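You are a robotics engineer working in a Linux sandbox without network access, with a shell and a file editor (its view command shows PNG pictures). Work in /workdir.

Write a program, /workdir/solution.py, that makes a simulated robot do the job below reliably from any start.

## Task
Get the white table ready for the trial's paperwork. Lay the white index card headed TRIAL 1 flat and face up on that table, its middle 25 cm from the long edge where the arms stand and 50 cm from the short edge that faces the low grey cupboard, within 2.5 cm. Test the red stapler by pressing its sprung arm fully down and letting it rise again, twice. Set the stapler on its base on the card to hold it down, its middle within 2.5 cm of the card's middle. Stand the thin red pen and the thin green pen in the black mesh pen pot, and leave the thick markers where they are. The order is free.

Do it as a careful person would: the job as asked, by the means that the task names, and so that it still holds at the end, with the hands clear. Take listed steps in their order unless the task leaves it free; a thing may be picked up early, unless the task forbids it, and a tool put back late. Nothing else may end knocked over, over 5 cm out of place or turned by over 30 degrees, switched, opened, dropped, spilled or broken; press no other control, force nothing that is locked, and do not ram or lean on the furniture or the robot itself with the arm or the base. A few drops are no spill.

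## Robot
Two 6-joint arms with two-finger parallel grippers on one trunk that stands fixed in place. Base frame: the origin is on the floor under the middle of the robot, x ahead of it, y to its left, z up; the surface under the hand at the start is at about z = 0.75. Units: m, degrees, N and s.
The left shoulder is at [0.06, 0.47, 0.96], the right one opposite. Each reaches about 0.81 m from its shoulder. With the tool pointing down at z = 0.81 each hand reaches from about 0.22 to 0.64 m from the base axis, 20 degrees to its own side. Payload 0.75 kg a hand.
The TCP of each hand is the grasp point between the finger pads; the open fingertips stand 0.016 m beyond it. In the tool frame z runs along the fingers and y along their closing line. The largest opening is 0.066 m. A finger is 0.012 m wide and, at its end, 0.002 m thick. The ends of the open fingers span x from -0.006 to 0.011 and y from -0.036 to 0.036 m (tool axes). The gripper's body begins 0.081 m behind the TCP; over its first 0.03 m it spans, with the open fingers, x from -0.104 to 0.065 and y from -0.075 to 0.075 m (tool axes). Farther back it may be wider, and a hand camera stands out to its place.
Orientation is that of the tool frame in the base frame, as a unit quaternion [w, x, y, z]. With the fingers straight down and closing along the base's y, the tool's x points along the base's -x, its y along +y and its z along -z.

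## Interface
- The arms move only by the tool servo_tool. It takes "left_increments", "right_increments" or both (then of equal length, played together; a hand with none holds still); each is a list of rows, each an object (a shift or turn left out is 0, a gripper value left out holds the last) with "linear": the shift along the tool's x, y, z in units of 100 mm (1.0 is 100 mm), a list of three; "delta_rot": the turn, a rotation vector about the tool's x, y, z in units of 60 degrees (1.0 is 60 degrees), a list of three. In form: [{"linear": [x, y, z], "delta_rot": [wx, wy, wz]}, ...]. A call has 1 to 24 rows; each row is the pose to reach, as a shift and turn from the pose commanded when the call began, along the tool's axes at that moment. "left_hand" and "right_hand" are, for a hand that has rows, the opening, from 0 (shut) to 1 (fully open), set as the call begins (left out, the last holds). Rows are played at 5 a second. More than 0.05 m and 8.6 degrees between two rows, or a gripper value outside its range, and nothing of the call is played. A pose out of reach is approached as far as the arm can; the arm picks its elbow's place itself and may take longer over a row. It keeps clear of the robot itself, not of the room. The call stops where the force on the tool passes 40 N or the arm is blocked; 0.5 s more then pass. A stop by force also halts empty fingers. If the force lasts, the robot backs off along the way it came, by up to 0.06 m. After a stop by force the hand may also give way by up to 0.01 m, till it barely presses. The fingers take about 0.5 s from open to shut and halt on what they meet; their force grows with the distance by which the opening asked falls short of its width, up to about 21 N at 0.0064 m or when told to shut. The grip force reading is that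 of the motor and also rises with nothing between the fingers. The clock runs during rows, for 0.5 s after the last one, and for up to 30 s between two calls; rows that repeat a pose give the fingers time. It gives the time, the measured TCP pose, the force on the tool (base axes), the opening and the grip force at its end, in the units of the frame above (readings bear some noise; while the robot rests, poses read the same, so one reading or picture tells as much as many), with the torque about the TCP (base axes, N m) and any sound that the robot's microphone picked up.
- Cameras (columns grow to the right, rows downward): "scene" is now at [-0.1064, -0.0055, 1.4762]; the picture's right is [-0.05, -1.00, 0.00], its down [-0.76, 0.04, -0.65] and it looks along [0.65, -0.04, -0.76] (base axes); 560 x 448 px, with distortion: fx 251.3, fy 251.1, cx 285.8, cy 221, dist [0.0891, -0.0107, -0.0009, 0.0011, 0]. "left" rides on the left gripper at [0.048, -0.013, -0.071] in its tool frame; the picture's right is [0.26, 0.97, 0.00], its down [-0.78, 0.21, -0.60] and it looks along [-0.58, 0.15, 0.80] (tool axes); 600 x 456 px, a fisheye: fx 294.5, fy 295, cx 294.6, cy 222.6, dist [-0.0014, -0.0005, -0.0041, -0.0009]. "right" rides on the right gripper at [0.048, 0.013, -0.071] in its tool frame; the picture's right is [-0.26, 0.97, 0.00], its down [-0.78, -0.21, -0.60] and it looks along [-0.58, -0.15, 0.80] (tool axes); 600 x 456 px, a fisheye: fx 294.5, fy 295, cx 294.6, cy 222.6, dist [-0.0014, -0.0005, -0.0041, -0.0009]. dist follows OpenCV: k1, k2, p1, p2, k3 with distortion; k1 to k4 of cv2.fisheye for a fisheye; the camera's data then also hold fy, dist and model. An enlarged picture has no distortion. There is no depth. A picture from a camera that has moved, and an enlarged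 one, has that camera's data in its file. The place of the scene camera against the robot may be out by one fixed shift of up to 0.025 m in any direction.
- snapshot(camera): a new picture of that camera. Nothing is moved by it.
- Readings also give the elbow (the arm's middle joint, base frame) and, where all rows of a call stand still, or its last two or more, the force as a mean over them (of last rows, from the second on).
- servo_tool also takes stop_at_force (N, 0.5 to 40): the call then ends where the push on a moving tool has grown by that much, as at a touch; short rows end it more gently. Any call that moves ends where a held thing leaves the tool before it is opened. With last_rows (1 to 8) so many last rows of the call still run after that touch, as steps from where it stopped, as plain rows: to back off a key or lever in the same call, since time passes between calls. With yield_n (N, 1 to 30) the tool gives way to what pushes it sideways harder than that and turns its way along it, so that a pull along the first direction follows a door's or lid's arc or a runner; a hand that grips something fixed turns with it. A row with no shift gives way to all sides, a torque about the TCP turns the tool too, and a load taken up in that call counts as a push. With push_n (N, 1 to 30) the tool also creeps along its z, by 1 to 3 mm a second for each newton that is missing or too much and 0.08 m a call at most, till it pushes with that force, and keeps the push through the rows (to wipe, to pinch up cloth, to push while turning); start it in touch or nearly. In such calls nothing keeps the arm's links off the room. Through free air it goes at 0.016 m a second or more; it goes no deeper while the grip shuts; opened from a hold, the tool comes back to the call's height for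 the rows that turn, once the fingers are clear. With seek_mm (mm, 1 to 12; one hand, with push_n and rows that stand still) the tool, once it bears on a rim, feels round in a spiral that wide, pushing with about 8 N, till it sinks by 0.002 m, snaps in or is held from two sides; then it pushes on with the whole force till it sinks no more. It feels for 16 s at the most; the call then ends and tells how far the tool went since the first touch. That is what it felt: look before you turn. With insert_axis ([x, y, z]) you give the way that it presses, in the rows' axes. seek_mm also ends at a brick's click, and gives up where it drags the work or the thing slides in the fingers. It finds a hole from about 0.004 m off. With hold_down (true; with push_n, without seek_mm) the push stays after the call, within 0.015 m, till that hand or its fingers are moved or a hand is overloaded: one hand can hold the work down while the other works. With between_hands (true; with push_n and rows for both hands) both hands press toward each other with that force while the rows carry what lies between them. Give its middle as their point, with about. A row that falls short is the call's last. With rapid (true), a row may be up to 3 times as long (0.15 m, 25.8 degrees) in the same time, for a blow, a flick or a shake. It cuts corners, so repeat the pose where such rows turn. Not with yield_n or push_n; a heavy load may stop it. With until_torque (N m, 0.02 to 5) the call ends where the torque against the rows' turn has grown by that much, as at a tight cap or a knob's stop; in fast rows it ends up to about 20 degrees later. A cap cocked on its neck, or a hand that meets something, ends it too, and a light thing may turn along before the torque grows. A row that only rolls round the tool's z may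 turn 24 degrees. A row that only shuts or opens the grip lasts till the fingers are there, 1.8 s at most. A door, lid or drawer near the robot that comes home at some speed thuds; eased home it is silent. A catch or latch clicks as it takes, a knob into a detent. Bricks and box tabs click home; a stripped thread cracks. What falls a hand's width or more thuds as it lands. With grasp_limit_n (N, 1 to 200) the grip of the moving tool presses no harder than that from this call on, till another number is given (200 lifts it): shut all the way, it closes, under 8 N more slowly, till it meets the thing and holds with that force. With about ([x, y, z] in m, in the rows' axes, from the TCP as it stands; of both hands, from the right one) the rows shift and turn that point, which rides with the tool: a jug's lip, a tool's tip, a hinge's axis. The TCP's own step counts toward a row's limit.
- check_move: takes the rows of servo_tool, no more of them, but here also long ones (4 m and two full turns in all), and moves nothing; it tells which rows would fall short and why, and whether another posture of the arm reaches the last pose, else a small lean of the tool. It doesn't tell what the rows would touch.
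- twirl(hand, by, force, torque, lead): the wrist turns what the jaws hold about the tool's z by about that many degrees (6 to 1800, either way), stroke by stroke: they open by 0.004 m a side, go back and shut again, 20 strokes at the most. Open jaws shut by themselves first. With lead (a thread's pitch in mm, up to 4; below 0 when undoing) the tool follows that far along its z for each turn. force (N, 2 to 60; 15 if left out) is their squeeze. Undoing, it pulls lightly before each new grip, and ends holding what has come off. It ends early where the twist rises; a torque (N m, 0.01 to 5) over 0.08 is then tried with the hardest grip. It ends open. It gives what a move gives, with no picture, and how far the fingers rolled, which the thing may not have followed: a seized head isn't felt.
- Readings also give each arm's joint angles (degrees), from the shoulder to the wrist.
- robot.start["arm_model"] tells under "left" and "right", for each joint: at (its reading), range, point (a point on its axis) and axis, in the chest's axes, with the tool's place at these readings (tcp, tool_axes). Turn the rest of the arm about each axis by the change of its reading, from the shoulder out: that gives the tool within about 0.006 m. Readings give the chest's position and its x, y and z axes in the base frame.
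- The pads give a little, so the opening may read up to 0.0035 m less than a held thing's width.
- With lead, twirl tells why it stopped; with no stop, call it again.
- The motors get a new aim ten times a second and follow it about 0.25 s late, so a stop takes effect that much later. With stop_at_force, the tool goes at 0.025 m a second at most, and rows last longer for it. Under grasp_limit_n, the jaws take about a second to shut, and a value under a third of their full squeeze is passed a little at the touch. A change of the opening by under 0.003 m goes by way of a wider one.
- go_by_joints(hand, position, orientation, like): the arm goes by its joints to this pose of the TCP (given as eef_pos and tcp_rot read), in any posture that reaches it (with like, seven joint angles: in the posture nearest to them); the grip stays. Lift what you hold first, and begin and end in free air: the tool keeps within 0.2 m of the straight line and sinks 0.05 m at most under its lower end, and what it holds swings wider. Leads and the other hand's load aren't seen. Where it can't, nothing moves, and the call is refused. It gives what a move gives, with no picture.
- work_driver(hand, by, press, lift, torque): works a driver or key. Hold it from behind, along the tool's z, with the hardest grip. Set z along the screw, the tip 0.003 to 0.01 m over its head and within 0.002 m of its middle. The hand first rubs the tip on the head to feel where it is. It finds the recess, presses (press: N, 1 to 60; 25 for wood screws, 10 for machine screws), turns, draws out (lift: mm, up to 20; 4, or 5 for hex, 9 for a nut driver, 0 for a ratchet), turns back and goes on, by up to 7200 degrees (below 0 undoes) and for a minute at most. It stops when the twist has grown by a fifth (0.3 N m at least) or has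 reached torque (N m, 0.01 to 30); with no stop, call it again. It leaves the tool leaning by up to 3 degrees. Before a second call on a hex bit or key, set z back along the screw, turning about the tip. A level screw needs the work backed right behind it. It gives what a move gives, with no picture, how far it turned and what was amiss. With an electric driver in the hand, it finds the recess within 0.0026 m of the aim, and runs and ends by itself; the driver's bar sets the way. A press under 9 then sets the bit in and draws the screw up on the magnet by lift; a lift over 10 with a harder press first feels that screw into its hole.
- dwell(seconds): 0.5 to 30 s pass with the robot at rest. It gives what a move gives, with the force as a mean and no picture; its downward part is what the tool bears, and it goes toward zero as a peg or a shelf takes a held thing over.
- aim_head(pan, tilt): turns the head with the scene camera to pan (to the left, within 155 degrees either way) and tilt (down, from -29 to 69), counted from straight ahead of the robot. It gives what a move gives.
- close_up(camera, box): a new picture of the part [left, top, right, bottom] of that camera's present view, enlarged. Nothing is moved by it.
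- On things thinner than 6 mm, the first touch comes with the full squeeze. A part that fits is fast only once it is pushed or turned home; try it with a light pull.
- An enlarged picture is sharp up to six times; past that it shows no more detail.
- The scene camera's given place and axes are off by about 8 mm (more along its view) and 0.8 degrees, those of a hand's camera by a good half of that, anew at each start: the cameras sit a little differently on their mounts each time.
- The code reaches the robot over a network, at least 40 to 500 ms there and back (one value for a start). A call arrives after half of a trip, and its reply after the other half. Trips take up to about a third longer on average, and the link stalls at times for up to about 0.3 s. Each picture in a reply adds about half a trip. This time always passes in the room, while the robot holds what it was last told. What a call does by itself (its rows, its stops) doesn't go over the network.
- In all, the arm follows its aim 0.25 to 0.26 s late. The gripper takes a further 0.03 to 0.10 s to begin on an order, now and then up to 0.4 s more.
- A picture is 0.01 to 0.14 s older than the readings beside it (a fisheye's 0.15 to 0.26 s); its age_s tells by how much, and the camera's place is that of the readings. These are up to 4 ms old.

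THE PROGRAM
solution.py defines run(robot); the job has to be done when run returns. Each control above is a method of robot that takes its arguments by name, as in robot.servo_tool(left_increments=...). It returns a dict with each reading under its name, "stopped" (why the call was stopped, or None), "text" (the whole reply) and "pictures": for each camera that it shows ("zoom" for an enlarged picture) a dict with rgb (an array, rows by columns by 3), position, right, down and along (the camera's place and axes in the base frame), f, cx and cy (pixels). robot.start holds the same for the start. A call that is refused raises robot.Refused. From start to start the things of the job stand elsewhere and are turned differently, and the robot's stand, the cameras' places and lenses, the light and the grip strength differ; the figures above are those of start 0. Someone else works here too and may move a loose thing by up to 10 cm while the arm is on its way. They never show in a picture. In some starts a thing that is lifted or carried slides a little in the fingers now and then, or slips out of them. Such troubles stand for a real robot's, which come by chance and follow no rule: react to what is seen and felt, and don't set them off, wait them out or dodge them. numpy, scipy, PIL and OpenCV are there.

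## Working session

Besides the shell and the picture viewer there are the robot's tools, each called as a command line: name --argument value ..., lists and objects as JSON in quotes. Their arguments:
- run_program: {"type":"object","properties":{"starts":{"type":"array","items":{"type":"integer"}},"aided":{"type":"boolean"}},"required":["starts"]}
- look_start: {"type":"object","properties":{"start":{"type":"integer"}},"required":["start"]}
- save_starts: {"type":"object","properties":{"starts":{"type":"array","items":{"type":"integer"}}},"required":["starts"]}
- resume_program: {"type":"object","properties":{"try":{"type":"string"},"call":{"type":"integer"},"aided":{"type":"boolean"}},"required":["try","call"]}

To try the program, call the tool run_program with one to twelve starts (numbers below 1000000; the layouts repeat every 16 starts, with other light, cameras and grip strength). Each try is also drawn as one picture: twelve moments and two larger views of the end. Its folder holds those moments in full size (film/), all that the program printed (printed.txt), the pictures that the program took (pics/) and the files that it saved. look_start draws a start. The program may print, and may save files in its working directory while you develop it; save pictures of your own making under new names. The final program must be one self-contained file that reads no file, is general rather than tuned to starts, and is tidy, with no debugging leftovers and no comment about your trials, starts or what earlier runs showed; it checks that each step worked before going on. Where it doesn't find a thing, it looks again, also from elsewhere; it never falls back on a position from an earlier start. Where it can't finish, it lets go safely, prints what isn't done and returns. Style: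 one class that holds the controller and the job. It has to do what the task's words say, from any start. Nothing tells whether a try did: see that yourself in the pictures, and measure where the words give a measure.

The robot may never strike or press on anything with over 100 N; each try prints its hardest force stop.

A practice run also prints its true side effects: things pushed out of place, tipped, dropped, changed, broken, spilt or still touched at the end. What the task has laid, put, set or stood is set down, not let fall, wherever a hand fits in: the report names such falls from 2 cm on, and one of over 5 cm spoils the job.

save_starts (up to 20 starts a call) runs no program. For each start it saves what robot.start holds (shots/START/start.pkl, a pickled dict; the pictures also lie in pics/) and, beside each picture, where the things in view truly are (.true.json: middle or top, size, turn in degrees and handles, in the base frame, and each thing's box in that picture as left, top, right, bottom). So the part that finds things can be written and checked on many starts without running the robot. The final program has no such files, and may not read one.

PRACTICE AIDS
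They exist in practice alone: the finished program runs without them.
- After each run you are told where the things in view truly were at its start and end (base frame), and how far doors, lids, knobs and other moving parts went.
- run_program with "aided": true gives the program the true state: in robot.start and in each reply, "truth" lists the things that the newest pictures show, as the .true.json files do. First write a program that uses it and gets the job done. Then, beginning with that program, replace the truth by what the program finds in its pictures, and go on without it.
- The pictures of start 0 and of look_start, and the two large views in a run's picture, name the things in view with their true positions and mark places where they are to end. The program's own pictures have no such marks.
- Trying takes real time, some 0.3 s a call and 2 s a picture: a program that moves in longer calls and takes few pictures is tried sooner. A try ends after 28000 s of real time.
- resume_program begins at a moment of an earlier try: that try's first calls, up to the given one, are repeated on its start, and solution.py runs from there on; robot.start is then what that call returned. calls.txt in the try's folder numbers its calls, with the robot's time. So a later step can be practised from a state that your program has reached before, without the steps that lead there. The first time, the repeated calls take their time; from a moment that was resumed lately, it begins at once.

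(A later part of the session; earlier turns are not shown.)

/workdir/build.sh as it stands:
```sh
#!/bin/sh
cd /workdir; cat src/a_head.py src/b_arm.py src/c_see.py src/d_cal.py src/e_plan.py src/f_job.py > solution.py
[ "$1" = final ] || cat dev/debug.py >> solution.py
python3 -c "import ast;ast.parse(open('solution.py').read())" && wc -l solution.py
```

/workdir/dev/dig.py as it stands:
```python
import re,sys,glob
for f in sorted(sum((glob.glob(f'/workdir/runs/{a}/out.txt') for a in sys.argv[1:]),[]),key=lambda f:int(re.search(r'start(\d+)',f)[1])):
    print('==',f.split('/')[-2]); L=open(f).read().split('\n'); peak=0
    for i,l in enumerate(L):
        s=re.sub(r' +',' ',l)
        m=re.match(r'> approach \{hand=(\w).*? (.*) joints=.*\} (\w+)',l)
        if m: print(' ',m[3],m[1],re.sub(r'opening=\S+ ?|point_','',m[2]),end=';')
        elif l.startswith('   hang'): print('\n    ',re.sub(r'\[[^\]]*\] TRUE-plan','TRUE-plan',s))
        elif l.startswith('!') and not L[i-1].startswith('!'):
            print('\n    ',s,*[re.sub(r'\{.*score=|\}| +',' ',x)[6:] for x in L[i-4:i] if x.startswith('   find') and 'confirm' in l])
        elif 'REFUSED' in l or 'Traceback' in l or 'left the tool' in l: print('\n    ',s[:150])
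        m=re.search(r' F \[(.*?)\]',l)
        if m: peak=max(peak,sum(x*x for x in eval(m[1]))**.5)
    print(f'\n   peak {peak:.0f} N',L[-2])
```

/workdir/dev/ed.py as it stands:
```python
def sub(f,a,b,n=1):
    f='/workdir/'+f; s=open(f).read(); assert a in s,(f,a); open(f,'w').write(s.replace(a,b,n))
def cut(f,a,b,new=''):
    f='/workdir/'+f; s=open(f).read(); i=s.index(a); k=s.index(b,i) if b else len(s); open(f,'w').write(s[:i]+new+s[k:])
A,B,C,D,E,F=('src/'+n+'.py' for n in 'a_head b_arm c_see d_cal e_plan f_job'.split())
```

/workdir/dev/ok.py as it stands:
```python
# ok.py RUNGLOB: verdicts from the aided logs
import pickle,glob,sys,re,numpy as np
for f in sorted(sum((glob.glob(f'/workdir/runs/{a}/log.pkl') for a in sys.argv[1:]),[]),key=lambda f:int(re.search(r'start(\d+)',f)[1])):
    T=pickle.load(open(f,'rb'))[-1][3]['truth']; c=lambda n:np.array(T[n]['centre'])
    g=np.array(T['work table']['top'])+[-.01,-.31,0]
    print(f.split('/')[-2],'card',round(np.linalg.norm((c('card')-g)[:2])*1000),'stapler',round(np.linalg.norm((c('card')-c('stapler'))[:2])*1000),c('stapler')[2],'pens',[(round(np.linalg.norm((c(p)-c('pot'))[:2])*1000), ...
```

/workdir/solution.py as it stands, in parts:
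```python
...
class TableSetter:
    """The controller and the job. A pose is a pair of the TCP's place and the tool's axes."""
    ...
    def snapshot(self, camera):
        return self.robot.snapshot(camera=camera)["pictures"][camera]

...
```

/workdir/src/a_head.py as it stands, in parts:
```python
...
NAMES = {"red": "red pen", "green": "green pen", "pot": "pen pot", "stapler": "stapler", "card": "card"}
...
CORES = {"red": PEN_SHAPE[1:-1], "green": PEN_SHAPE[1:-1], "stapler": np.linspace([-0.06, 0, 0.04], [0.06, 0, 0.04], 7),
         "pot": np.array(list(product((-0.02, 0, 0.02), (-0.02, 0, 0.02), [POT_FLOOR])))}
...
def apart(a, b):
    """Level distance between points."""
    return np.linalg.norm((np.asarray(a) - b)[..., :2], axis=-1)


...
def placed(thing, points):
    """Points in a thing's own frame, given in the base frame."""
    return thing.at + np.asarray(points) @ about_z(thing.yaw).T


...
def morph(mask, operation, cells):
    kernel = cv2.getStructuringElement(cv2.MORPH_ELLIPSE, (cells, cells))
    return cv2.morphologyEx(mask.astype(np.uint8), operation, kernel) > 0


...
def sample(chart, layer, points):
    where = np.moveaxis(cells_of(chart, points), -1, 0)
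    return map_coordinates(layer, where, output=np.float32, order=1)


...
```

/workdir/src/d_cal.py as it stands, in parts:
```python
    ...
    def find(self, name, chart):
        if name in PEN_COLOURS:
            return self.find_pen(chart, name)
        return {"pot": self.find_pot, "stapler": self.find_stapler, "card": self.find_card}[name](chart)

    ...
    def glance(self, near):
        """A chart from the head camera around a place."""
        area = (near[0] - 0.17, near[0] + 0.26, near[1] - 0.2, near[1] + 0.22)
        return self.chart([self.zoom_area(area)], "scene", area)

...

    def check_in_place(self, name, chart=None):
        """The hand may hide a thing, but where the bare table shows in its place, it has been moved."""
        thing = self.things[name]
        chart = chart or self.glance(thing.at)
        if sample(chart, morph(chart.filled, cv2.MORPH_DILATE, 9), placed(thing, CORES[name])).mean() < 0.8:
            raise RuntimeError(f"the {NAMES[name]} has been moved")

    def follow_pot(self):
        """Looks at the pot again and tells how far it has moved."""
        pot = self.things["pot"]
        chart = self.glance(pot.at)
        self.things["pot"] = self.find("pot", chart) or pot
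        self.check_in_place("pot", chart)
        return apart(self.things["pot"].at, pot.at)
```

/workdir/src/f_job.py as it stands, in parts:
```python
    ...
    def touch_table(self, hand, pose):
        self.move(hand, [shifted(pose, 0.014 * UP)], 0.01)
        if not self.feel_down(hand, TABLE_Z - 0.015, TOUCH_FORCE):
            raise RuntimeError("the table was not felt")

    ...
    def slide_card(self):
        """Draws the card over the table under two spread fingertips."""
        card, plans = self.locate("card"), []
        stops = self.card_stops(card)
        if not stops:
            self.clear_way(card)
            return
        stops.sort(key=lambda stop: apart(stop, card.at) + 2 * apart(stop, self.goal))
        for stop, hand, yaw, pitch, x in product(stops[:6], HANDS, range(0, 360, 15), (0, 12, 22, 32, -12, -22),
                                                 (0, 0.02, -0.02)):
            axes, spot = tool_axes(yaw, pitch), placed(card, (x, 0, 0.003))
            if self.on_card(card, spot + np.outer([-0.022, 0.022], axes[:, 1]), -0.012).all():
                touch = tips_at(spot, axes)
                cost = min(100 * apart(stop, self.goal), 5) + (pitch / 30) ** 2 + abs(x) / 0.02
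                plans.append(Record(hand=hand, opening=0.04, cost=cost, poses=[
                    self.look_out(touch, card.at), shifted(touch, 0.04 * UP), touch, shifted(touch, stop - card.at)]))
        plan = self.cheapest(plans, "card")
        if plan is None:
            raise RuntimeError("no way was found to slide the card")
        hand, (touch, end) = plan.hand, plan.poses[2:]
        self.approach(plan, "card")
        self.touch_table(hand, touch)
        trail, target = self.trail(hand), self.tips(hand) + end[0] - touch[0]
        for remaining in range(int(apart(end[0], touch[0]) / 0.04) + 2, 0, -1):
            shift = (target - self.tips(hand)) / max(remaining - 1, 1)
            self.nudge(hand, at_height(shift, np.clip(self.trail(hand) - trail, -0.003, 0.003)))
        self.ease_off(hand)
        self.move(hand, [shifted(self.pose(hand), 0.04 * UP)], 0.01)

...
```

```bash
cd /workdir && python3 - <<'E'
exec(open('dev/ed.py').read())
cut(D,"    def check_in_place(","    def follow_pot(",'''    def check_in_place(self, name, chart=None):
        """The hand may hide a thing; it has been moved if it shows elsewhere, or the bare table in its place."""
        thing = self.things[name]
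        chart = chart or self.glance(thing.at)
        if name in CORES:
            moved = sample(chart, morph(chart.filled, cv2.MORPH_DILATE, 9), placed(thing, CORES[name])).mean() < 0.8
        else:
            seen = self.find(name, chart)
            moved = seen is not None and seen.score > 0.5 and apart(seen.at, thing.at) > 0.02
        if moved:
            raise RuntimeError(f"the {NAMES[name]} has been moved")

''')
sub(F,"""        self.touch_table(hand, touch)
""","""        self.touch_table(hand, touch)
        self.check_in_place("card")
""")
E
./build.sh
```

```text
1515 solution.py
```

run_program --starts '[78,79,80,81,82,83,84,85,86,87,90,91]' --aided true

```text
start 78: the program ran to its end; ended at 435 s after 265 calls; force stops 0; side effects: none; picture: runs/024_start78/film.png
truly, at the start (base frame, m): trial card middle [0.437, 0.144, 0.751], turned 90.0 degrees; work table top [0.48, 0.31, 0.75], turned 0.0 degrees; stapler arm middle [0.471, -0.15, 0.791], turned to -0.0 degrees (shut 0.0, open 9.0); stapler middle [0.47, -0.15, 0.766], turned 0.0 degrees; pen middle [0.611, 0.202, 0.755], turned -47.0 degrees; pen pot middle [0.567, 0.379, 0.799], turned 124.0 degrees; pen middle [0.292, -0.085, 0.755], turned 132.0 degrees
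truly, at the end (base frame, m): trial card middle [0.473, 0.001, 0.751], turned 90.0 degrees; work table top [0.48, 0.31, 0.75], turned 0.0 degrees; stapler arm middle [0.471, 0.005, 0.793], turned to -0.0 degrees (shut 0.0, open 9.0); stapler middle [0.47, 0.005, 0.768], turned -1.0 degrees; pen middle [0.564, 0.38, 0.812], turned -57.0 degrees; pen pot middle [0.568, 0.377, 0.799], turned 124.0 degrees; pen middle [0.566, 0.399, 0.821], turned 139.0 degrees
truly, parts that move: stapler arm turns from 0 (shut) to 9 (open) degrees: -0 at the start, -0 to 9 on the way, -0 at the end; kitchen scale tare button slides from 0 (shut) to 2 (open) mm: -0 at the start, -0 to -0 on the way, -0 at the end

start 79: the program ran to its end; ended at 464 s after 322 calls; force stops 0; side effects: none; picture: runs/024_start79/film.png
truly, at the start (base frame, m): trial card middle [0.275, 0.191, 0.751], turned 90.0 degrees; work table top [0.48, 0.36, 0.75], turned 0.0 degrees; stapler arm middle [0.513, -0.17, 0.791], turned to -0.0 degrees (shut 0.0, open 9.0); stapler middle [0.512, -0.17, 0.766], turned 0.0 degrees; pen middle [0.43, 0.229, 0.755], turned -19.0 degrees; pen pot middle [0.59, 0.357, 0.799], turned 153.0 degrees; pen middle [0.345, -0.094, 0.755], turned -155.0 degrees
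truly, at the end (base frame, m): trial card middle [0.466, 0.049, 0.751], turned 89.0 degrees; work table top [0.48, 0.36, 0.75], turned 0.0 degrees; stapler arm middle [0.463, 0.048, 0.793], turned to -0.0 degrees (shut 0.0, open 9.0); stapler middle [0.462, 0.047, 0.768], turned 19.0 degrees; pen middle [0.588, 0.362, 0.813], turned -90.0 degrees; pen pot middle [0.59, 0.357, 0.799], turned 153.0 degrees; pen middle [0.601, 0.373, 0.82], turned -83.0 degrees
truly, parts that move: stapler arm turns from 0 (shut) to 9 (open) degrees: -0 at the start, -0 to 9 on the way, -0 at the end; kitchen scale tare button slides from 0 (shut) to 2 (open) mm: -0 at the start, -0 to -0 on the way, -0 at the end
Looking again: the red pen has been moved

start 80: the program ran to its end; ended at 475 s after 281 calls; force stops 0; side effects: none; picture: runs/024_start80/film.png
truly, at the start (base frame, m): trial card middle [0.268, 0.23, 0.751], turned 90.0 degrees; work table top [0.43, 0.31, 0.75], turned 0.0 degrees; stapler arm middle [0.517, -0.121, 0.791], turned to -0.0 degrees (shut 0.0, open 9.0); stapler middle [0.516, -0.121, 0.766], turned 0.0 degrees; pen middle [0.523, 0.147, 0.755], turned -104.0 degrees; pen pot middle [0.412, 0.42, 0.799], turned 66.0 degrees; pen middle [0.286, -0.001, 0.755], turned -71.0 degrees; block middle [0.593, 0.535, 0.802], turned 0.0 degrees
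truly, at the end (base frame, m): trial card middle [0.418, 0.0, 0.751], turned 87.0 degrees; work table top [0.43, 0.31, 0.75], turned 0.0 degrees; stapler arm middle [0.418, 0.004, 0.793], turned to -0.0 degrees (shut 0.0, open 9.0); stapler middle [0.416, 0.004, 0.768], turned -3.0 degrees; pen middle [0.421, 0.418, 0.813], turned 116.0 degrees; pen pot middle [0.412, 0.42, 0.799], turned 66.0 degrees; pen middle [0.405, 0.431, 0.825], turned -169.0 degrees; kitchen scale tare button middle [0.494, -0.425, 0.769], slid to -0.0 (shut 0.0, open 0.002)
truly, parts that move: stapler arm turns from 0 (shut) to 9 (open) degrees: -0 at the start, -0 to 9 on the way, -0 at the end; kitchen scale tare button slides from 0 (shut) to 2 (open) mm: -0 at the start, -0 to -0 on the way, -0 at the end

start 81: the program ran to its end; ended at 432 s after 253 calls; force stops 0; side effects: none; picture: runs/024_start81/film.png
truly, at the start (base frame, m): trial card middle [0.271, 0.349, 0.751], turned 90.0 degrees; work table top [0.48, 0.36, 0.75], turned 0.0 degrees; stapler arm middle [0.573, -0.077, 0.791], turned to -0.0 degrees (shut 0.0, open 9.0); stapler middle [0.572, -0.077, 0.766], turned 0.0 degrees; pen middle [0.61, 0.138, 0.755], turned 127.0 degrees; pen pot middle [0.612, 0.358, 0.799], turned 31.0 degrees; pen middle [0.32, 0.014, 0.755], turned 60.0 degrees; block middle [0.643, 0.572, 0.802], turned 0.0 degrees
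truly, at the end (base frame, m): trial card middle [0.464, 0.056, 0.751], turned 87.0 degrees; work table top [0.48, 0.36, 0.75], turned 0.0 degrees; stapler arm middle [0.461, 0.055, 0.793], turned to -0.0 degrees (shut 0.0, open 9.0); stapler middle [0.46, 0.055, 0.768], turned 18.0 degrees; pen middle [0.6, 0.378, 0.822], turned 116.0 degrees; pen pot middle [0.612, 0.358, 0.799], turned 31.0 degrees; pen middle [0.609, 0.353, 0.813], turned -133.0 degrees
truly, parts that move: stapler arm turns from 0 (shut) to 9 (open) degrees: -0 at the start, -0 to 9 on the way, -0 at the end; kitchen scale tare button slides from 0 (shut) to 2 (open) mm: -0 at the start, -0 to -0 on the way, -0 at the end

start 82: the program ran to its end; ended at 439 s after 316 calls; force stops 0; side effects: none; picture: runs/024_start82/film.png
truly, at the start (base frame, m): trial card middle [0.3, 0.178, 0.751], turned 90.0 degrees; work table top [0.38, 0.31, 0.75], turned 0.0 degrees; stapler arm middle [0.53, -0.043, 0.791], turned to -0.0 degrees (shut 0.0, open 9.0); stapler middle [0.529, -0.043, 0.766], turned 0.0 degrees; pen middle [0.461, 0.202, 0.755], turned 26.0 degrees; pen pot middle [0.42, 0.368, 0.799], turned 148.0 degrees; pen middle [0.302, -0.235, 0.755], turned 56.0 degrees; kitchen scale middle [0.53, -0.37, 0.759], turned -90.0 degrees; kitchen scale tare button middle [0.444, -0.425, 0.769], slid to -0.0 (shut 0.0, open 0.002)
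truly, at the end (base frame, m): trial card middle [0.372, 0.006, 0.751], turned 91.0 degrees; work table top [0.38, 0.31, 0.75], turned 0.0 degrees; stapler arm middle [0.364, 0.003, 0.793], turned to -0.0 degrees (shut 0.0, open 9.0); stapler middle [0.363, 0.003, 0.768], turned 0.0 degrees; pen middle [0.399, 0.358, 0.823], turned 19.0 degrees; pen pot middle [0.42, 0.368, 0.799], turned 148.0 degrees; pen middle [0.42, 0.345, 0.822], turned -111.0 degrees; kitchen scale tare button middle [0.444, -0.425, 0.769], slid to -0.0 (shut 0.0, open 0.002); block middle [0.382, 0.69, 0.803], turned 1.0 degrees; block middle [0.543, 0.517, 0.802], turned 0.0 degrees
truly, parts that move: stapler arm turns from 0 (shut) to 9 (open) degrees: -0 at the start, -0 to 9 on the way, -0 at the end; kitchen scale tare button slides from 0 (shut) to 2 (open) mm: -0 at the start, -0 to -0 on the way, -0 at the end
Looking again: the green pen has been moved

start 83: the program ran to its end; ended at 454 s after 282 calls; force stops 0; side effects: none; picture: runs/024_start83/film.png
truly, at the start (base frame, m): trial card middle [0.28, 0.14, 0.751], turned 90.0 degrees; work table top [0.43, 0.31, 0.75], turned 0.0 degrees; stapler arm middle [0.503, -0.214, 0.791], turned to -0.0 degrees (shut 0.0, open 9.0); stapler middle [0.502, -0.214, 0.766], turned 0.0 degrees; pen middle [0.396, 0.205, 0.755], turned 128.0 degrees; pen pot middle [0.572, 0.154, 0.799], turned 61.0 degrees; pen middle [0.293, -0.284, 0.755], turned -128.0 degrees
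truly, at the end (base frame, m): trial card middle [0.412, 0.005, 0.751], turned 88.0 degrees; work table top [0.43, 0.31, 0.75], turned 0.0 degrees; stapler arm middle [0.411, 0.004, 0.793], turned to -0.0 degrees (shut 0.0, open 9.0); stapler middle [0.409, 0.004, 0.768], turned -2.0 degrees; pen middle [0.575, 0.16, 0.813], turned -81.0 degrees; pen pot middle [0.572, 0.154, 0.799], turned 61.0 degrees; pen middle [0.575, 0.144, 0.814], turned 171.0 degrees; block middle [0.432, 0.622, 0.803], turned 1.0 degrees; kitchen scale tare button middle [0.494, -0.425, 0.769], slid to -0.0 (shut 0.0, open 0.002)
truly, parts that move: stapler arm turns from 0 (shut) to 9 (open) degrees: -0 at the start, -0 to 9 on the way, -0 at the end; kitchen scale tare button slides from 0 (shut) to 2 (open) mm: -0 at the start, -0 to -0 on the way, -0 at the end

start 84: the program ran to its end; ended at 475 s after 297 calls; force stops 0; side effects: none; picture: runs/024_start84/film.png
truly, at the start (base frame, m): trial card middle [0.237, 0.07, 0.751], turned 90.0 degrees; work table top [0.43, 0.31, 0.75], turned 0.0 degrees; stapler arm middle [0.505, -0.095, 0.791], turned to -0.0 degrees (shut 0.0, open 9.0); stapler middle [0.504, -0.095, 0.766], turned 0.0 degrees; pen middle [0.526, 0.249, 0.755], turned -175.0 degrees; pen pot middle [0.56, 0.154, 0.799], turned -1.0 degrees; pen middle [0.357, -0.154, 0.755], turned 54.0 degrees; kitchen scale tare button middle [0.494, -0.425, 0.769], slid to -0.0 (shut 0.0, open 0.002); kitchen scale middle [0.58, -0.37, 0.759], turned -90.0 degrees
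truly, at the end (base frame, m): trial card middle [0.417, 0.002, 0.751], turned 93.0 degrees; work table top [0.43, 0.31, 0.75], turned 0.0 degrees; stapler arm middle [0.418, 0.006, 0.793], turned to -0.0 degrees (shut 0.0, open 9.0); stapler middle [0.416, 0.006, 0.768], turned 2.0 degrees; pen middle [0.561, 0.175, 0.821], turned 63.0 degrees; pen pot middle [0.56, 0.154, 0.799], turned -1.0 degrees; pen middle [0.541, 0.147, 0.819], turned 177.0 degrees; block middle [0.432, 0.627, 0.803], turned 1.0 degrees
truly, parts that move: stapler arm turns from 0 (shut) to 9 (open) degrees: -0 at the start, -0 to 9 on the way, -0 at the end; kitchen scale tare button slides from 0 (shut) to 2 (open) mm: -0 at the start, -0 to -0 on the way, -0 at the end

start 85: the program ran to its end; ended at 376 s after 250 calls; force stops 0; side effects: none; picture: runs/024_start85/film.png
truly, at the start (base frame, m): trial card middle [0.334, 0.101, 0.751], turned 90.0 degrees; work table top [0.43, 0.31, 0.75], turned 0.0 degrees; stapler arm middle [0.631, -0.137, 0.791], turned to -0.0 degrees (shut 0.0, open 9.0); stapler middle [0.63, -0.137, 0.766], turned 0.0 degrees; pen middle [0.616, 0.185, 0.755], turned 156.0 degrees; pen pot middle [0.619, 0.292, 0.799], turned 134.0 degrees; pen middle [0.233, -0.117, 0.755], turned 79.0 degrees; block middle [0.593, 0.437, 0.802], turned 0.0 degrees
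truly, at the end (base frame, m): trial card middle [0.415, 0.004, 0.751], turned 90.0 degrees; work table top [0.43, 0.31, 0.75], turned 0.0 degrees; stapler arm middle [0.413, 0.007, 0.793], turned to -0.0 degrees (shut 0.0, open 9.0); stapler middle [0.412, 0.007, 0.768], turned -1.0 degrees; pen middle [0.642, 0.285, 0.823], turned -20.0 degrees; pen pot middle [0.619, 0.292, 0.799], turned 134.0 degrees; pen middle [0.622, 0.296, 0.825], turned -12.0 degrees; block middle [0.432, 0.609, 0.803], turned 1.0 degrees; kitchen scale tare button middle [0.494, -0.425, 0.769], slid to -0.0 (shut 0.0, open 0.002)
truly, parts that move: stapler arm turns from 0 (shut) to 9 (open) degrees: -0 at the start, -0 to 9 on the way, -0 at the end; kitchen scale tare button slides from 0 (shut) to 2 (open) mm: -0 at the start, -0 to -0 on the way, -0 at the end

start 86: the program ran to its end; ended at 405 s after 258 calls; force stops 0; side effects: none; picture: runs/024_start86/film.png
truly, at the start (base frame, m): trial card middle [0.259, 0.16, 0.751], turned 90.0 degrees; work table top [0.43, 0.31, 0.75], turned 0.0 degrees; stapler arm middle [0.457, -0.145, 0.791], turned to -0.0 degrees (shut 0.0, open 9.0); stapler middle [0.456, -0.145, 0.766], turned 0.0 degrees; pen middle [0.566, 0.124, 0.755], turned 108.0 degrees; pen pot middle [0.581, 0.403, 0.799], turned 116.0 degrees; pen middle [0.306, -0.019, 0.755], turned 64.0 degrees
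truly, at the end (base frame, m): trial card middle [0.415, 0.003, 0.751], turned 88.0 degrees; work table top [0.43, 0.31, 0.75], turned 0.0 degrees; stapler arm middle [0.41, 0.0, 0.793], turned to -0.0 degrees (shut 0.0, open 9.0); stapler middle [0.409, 0.0, 0.768], turned -2.0 degrees; pen middle [0.597, 0.417, 0.821], turned 42.0 degrees; pen pot middle [0.581, 0.403, 0.799], turned 116.0 degrees; pen middle [0.593, 0.4, 0.813], turned 41.0 degrees; kitchen scale tare button middle [0.494, -0.425, 0.769], slid to -0.0 (shut 0.0, open 0.002); block middle [0.432, 0.698, 0.803], turned 1.0 degrees
truly, parts that move: stapler arm turns from 0 (shut) to 9 (open) degrees: -0 at the start, -0 to 9 on the way, -0 at the end; kitchen scale tare button slides from 0 (shut) to 2 (open) mm: -0 at the start, -0 to -0 on the way, -0 at the end
Looking again: the green pen is not seen where it was

start 87: the program ran to its end; ended at 444 s after 337 calls; force stops 0; side effects: none; picture: runs/024_start87/film.png
truly, at the start (base frame, m): trial card middle [0.26, 0.218, 0.751], turned 90.0 degrees; work table top [0.48, 0.31, 0.75], turned 0.0 degrees; stapler arm middle [0.433, -0.112, 0.791], turned to -0.0 degrees (shut 0.0, open 9.0); stapler middle [0.432, -0.112, 0.766], turned 0.0 degrees; pen middle [0.4, 0.25, 0.755], turned -46.0 degrees; pen pot middle [0.401, 0.385, 0.799], turned 17.0 degrees; pen middle [0.281, -0.258, 0.755], turned 32.0 degrees; block middle [0.569, 0.485, 0.802], turned 0.0 degrees
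truly, at the end (base frame, m): trial card middle [0.468, -0.004, 0.751], turned 90.0 degrees; work table top [0.48, 0.31, 0.75], turned 0.0 degrees; stapler arm middle [0.467, -0.003, 0.793], turned to -0.0 degrees (shut 0.0, open 9.0); stapler middle [0.466, -0.003, 0.768], turned 0.0 degrees; pen middle [0.396, 0.388, 0.813], turned 101.0 degrees; pen pot middle [0.401, 0.383, 0.799], turned 17.0 degrees; pen middle [0.415, 0.393, 0.815], turned -70.0 degrees; block middle [0.408, 0.657, 0.803], turned 1.0 degrees
truly, parts that move: stapler arm turns from 0 (shut) to 9 (open) degrees: -0 at the start, -0 to 9 on the way, -0 at the end; kitchen scale tare button slides from 0 (shut) to 2 (open) mm: -0 at the start, -0 to -0 on the way, -0 at the end
Looking again: the green pen has been moved

start 90: the program ran to its end; ended at 416 s after 307 calls; force stops 0; side effects: none; picture: runs/024_start90/film.png
truly, at the start (base frame, m): trial card middle [0.215, 0.154, 0.751], turned 90.0 degrees; work table top [0.43, 0.26, 0.75], turned 0.0 degrees; stapler arm middle [0.421, -0.179, 0.791], turned to -0.0 degrees (shut 0.0, open 9.0); stapler middle [0.42, -0.179, 0.766], turned 0.0 degrees; pen middle [0.351, 0.143, 0.755], turned 149.0 degrees; pen pot middle [0.548, 0.244, 0.799], turned 77.0 degrees; pen middle [0.292, -0.289, 0.755], turned 128.0 degrees
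truly, at the end (base frame, m): trial card middle [0.42, -0.05, 0.751], turned 92.0 degrees; work table top [0.43, 0.26, 0.75], turned 0.0 degrees; stapler arm middle [0.421, -0.048, 0.793], turned to -0.0 degrees (shut 0.0, open 9.0); stapler middle [0.42, -0.048, 0.768], turned 1.0 degrees; pen middle [0.565, 0.229, 0.822], turned 155.0 degrees; pen pot middle [0.548, 0.244, 0.799], turned 77.0 degrees; pen middle [0.532, 0.259, 0.822], turned -52.0 degrees; block middle [0.398, 0.607, 0.803], turned 1.0 degrees; kitchen scale tare button middle [0.494, -0.475, 0.769], slid to -0.0 (shut 0.0, open 0.002)
truly, parts that move: stapler arm turns from 0 (shut) to 9 (open) degrees: -0 at the start, -0 to 9 on the way, -0 at the end; kitchen scale tare button slides from 0 (shut) to 2 (open) mm: -0 at the start, -0 to -0 on the way, -0 at the end

start 91: the program ran to its end; ended at 477 s after 335 calls; force stops 0; side effects: none; picture: runs/024_start91/film.png
truly, at the start (base frame, m): trial card middle [0.212, 0.135, 0.751], turned 90.0 degrees; work table top [0.43, 0.31, 0.75], turned 0.0 degrees; stapler arm middle [0.589, -0.173, 0.791], turned to -0.0 degrees (shut 0.0, open 9.0); stapler middle [0.588, -0.173, 0.766], turned 0.0 degrees; pen middle [0.508, 0.167, 0.755], turned 162.0 degrees; pen pot middle [0.579, 0.288, 0.799], turned -70.0 degrees; pen middle [0.275, -0.316, 0.755], turned 170.0 degrees; kitchen scale tare button middle [0.494, -0.425, 0.769], slid to -0.0 (shut 0.0, open 0.002); kitchen scale middle [0.58, -0.37, 0.759], turned -90.0 degrees
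truly, at the end (base frame, m): trial card middle [0.418, 0.004, 0.751], turned 92.0 degrees; work table top [0.43, 0.31, 0.75], turned 0.0 degrees; stapler arm middle [0.42, 0.006, 0.793], turned to -0.0 degrees (shut 0.0, open 9.0); stapler middle [0.419, 0.006, 0.768], turned 2.0 degrees; pen middle [0.557, 0.301, 0.823], turned 151.0 degrees; pen pot middle [0.579, 0.288, 0.799], turned -70.0 degrees; pen middle [0.58, 0.296, 0.812], turned -59.0 degrees; block middle [0.432, 0.596, 0.803], turned 1.0 degrees; kitchen scale tare button middle [0.494, -0.425, 0.769], slid to -0.0 (shut 0.0, open 0.002)
truly, parts that move: stapler arm turns from 0 (shut) to 9 (open) degrees: -0 at the start, -0 to 9 on the way, -0 at the end; kitchen scale tare button slides from 0 (shut) to 2 (open) mm: -0 at the start, -0 to -0 on the way, -0 at the end
```

```bash
cd /workdir && ./build.sh final; python3 dev/ok.py '024_*'; python3 dev/audit.py '024_*'; python3 dev/gr.py '024_*' | grep '\['; python3 dev/dig.py '024_*' | grep -E 'peak' | awk '{printf $2" "}'; echo; grep -h 'find card check_in_place' runs/024_*/out.txt | sed 's/.*eye [0-9.]*//; s/{at.*score=//; s/  */ /g' | tr '\n' ';'
```

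```text
1431 solution.py
024_start78 card 3 stapler 5 0.768 pens [(5, 0.812), (22, 0.821)]
024_start79 card 4 stapler 4 0.769 pens [(5, 0.813), (19, 0.82)]
024_start80 card 2 stapler 5 0.768 pens [(8, 0.812), (13, 0.825)]
024_start81 card 8 stapler 4 0.769 pens [(23, 0.822), (6, 0.813)]
024_start82 card 5 stapler 9 0.768 pens [(23, 0.823), (23, 0.822)]
024_start83 card 9 stapler 3 0.768 pens [(7, 0.813), (10, 0.814)]
024_start84 card 4 stapler 4 0.768 pens [(21, 0.821), (20, 0.819)]
024_start85 card 6 stapler 4 0.768 pens [(24, 0.823), (4, 0.825)]
024_start86 card 7 stapler 6 0.768 pens [(21, 0.821), (12, 0.813)]
024_start87 card 4 stapler 3 0.768 pens [(7, 0.813), (17, 0.815)]
024_start90 card 1 stapler 1 0.768 pens [(22, 0.821), (22, 0.822)]
024_start91 card 4 stapler 2 0.768 pens [(26, 0.823), (8, 0.812)]
78  |red |green |green |test P9.0 P9.0 |slide |weigh P1.3
79  |red r>76@move791 !moved |red |green |green |test P9.0 P9.0 |slide |slide |weigh
80  |red |green |test P9.0 P9.0 |slide |slide |weigh
81  |red |green |test P9.0 P9.0 |slide |weigh
82  |red |green g>63@move804 !moved |green |green |test P9.0 P9.0 |slide |weigh
83  |red |green |green |test P8.9 P9.0 |slide |weigh
84  |red |green |green |test P9.0 P8.7 |slide |slide |weigh
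85  |red |green |test P9.0 P9.0 |slide |weigh
86  |red |green g>60@move822 g>36@move822 !was |green |test P9.0 P9.0 |slide |weigh
87  |red |green g>95@move803 !moved |green |green |test P9.0 P9.0 |slide |slide |weigh
90  |red |green |green |test P8.7 P8.9 |slide |slide |weigh
91  |red |green |green |test s>57@move812 |test P9.0 P8.7 |slide |slide |weigh
024_start80 {left 0.036 lean=42 way=1 point_down=True cost=1.352 } red 0.0111 ['swing:0.0105']
024_start83 {left 0.036 lean=42 way=1 point_down=True cost=0.927 } green 0.0109 ['swing:0.0084']
32 30 26 27 28 26 30 28 29 33 24 28 
 0.396} ERR [0.5 1.4] -90; 0.573} ERR [-0. -3.9] -91; 0.464} ERR [-0.1 -2.3] -89; 0.637} ERR [ 4.3 -1.7] -91; 0.479} ERR [ 3.8 -1.8] -90; 0.937} ERR [ 1.3 -3.7] -90; 0.389} ERR [-0.3 -1.2] -90; 0.433} ERR [ 4. -2.3] -90; 0.327} ERR [-0.2 -2. ] -90; 0.504} ERR [ 0.5 -2.2] -90; 0.441} ERR [ 0.4 -1.9] -90; 0.716} ERR [ 2.3 -2.2] -90; 0.795} ERR [-3.4 -2.1] -90; 0.358} ERR [-1.8 -1.9] -90; None ; 0.399} ERR [ 1.9 -1.3] -90; 0.216} ERR [0.9 0.7] -90; 0.351} ERR [1.8 1.4] -90;
```

```bash
cd /workdir && ./build.sh final && cat >> solution.py <<'E'


def run(robot):
    job = TableSetter(robot)
    job.overview = job.snapshot("scene")
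    job.last_card = job.things["card"] = Record(at=np.array([0.215, 0.154, 0.75]), yaw=0.0)
    print(job.find("card", job.glance(job.last_card.at)))
    try:
        job.check_in_place("card")
        print("not caught")
    except RuntimeError as e:
        print("caught:", e)
E
```

```text
1431 solution.py
```

resume_program --try "019_start106" --call 243

```text
start 106: the program ran to its end; ended at 374 s after 3 calls; force stops 0; side effects: none; picture: runs/025_start106/film.png
truly, at the start (base frame, m): trial card middle [0.215, 0.154, 0.751], turned 90.0 degrees; work table top [0.43, 0.26, 0.75], turned 0.0 degrees; stapler arm middle [0.421, -0.179, 0.791], turned to -0.0 degrees (shut 0.0, open 9.0); stapler middle [0.42, -0.179, 0.766], turned 0.0 degrees; pen middle [0.351, 0.143, 0.755], turned 149.0 degrees; pen pot middle [0.548, 0.244, 0.799], turned 77.0 degrees; pen middle [0.292, -0.289, 0.755], turned 128.0 degrees; kitchen scale tare button middle [0.494, -0.475, 0.769], slid to -0.0 (shut 0.0, open 0.002); kitchen scale middle [0.58, -0.42, 0.759], turned -90.0 degrees
truly, at the end (base frame, m): trial card middle [0.297, 0.12, 0.751], turned 94.0 degrees; work table top [0.43, 0.26, 0.75], turned 0.0 degrees; stapler arm middle [0.423, -0.178, 0.791], turned to -0.0 degrees (shut 0.0, open 9.0); stapler middle [0.422, -0.178, 0.766], turned 0.0 degrees; pen middle [0.543, 0.222, 0.822], turned 77.0 degrees; pen pot middle [0.548, 0.244, 0.799], turned 77.0 degrees; pen middle [0.554, 0.224, 0.821], turned -98.0 degrees; kitchen scale tare button middle [0.494, -0.475, 0.769], slid to -0.0 (shut 0.0, open 0.002)
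truly, parts that move: stapler arm turns from 0 (shut) to 9 (open) degrees: -0 at the start, -0 to -0 on the way, -0 at the end; kitchen scale tare button slides from 0 (shut) to 2 (open) mm: -0 at the start, -0 to -0 on the way, -0 at the end
namespace(at=array([0.31812545, 0.13579762, 0.75      ]), yaw=np.float64(4.800000000000011), score=np.float64(0.6955988201405015))
caught: the card has been moved
```

```bash
cd /workdir && ./build.sh final && cp solution.py /tmp/final_v2.py && tail -4 solution.py
```

```text
1431 solution.py


def run(robot):
    TableSetter(robot).run()
```

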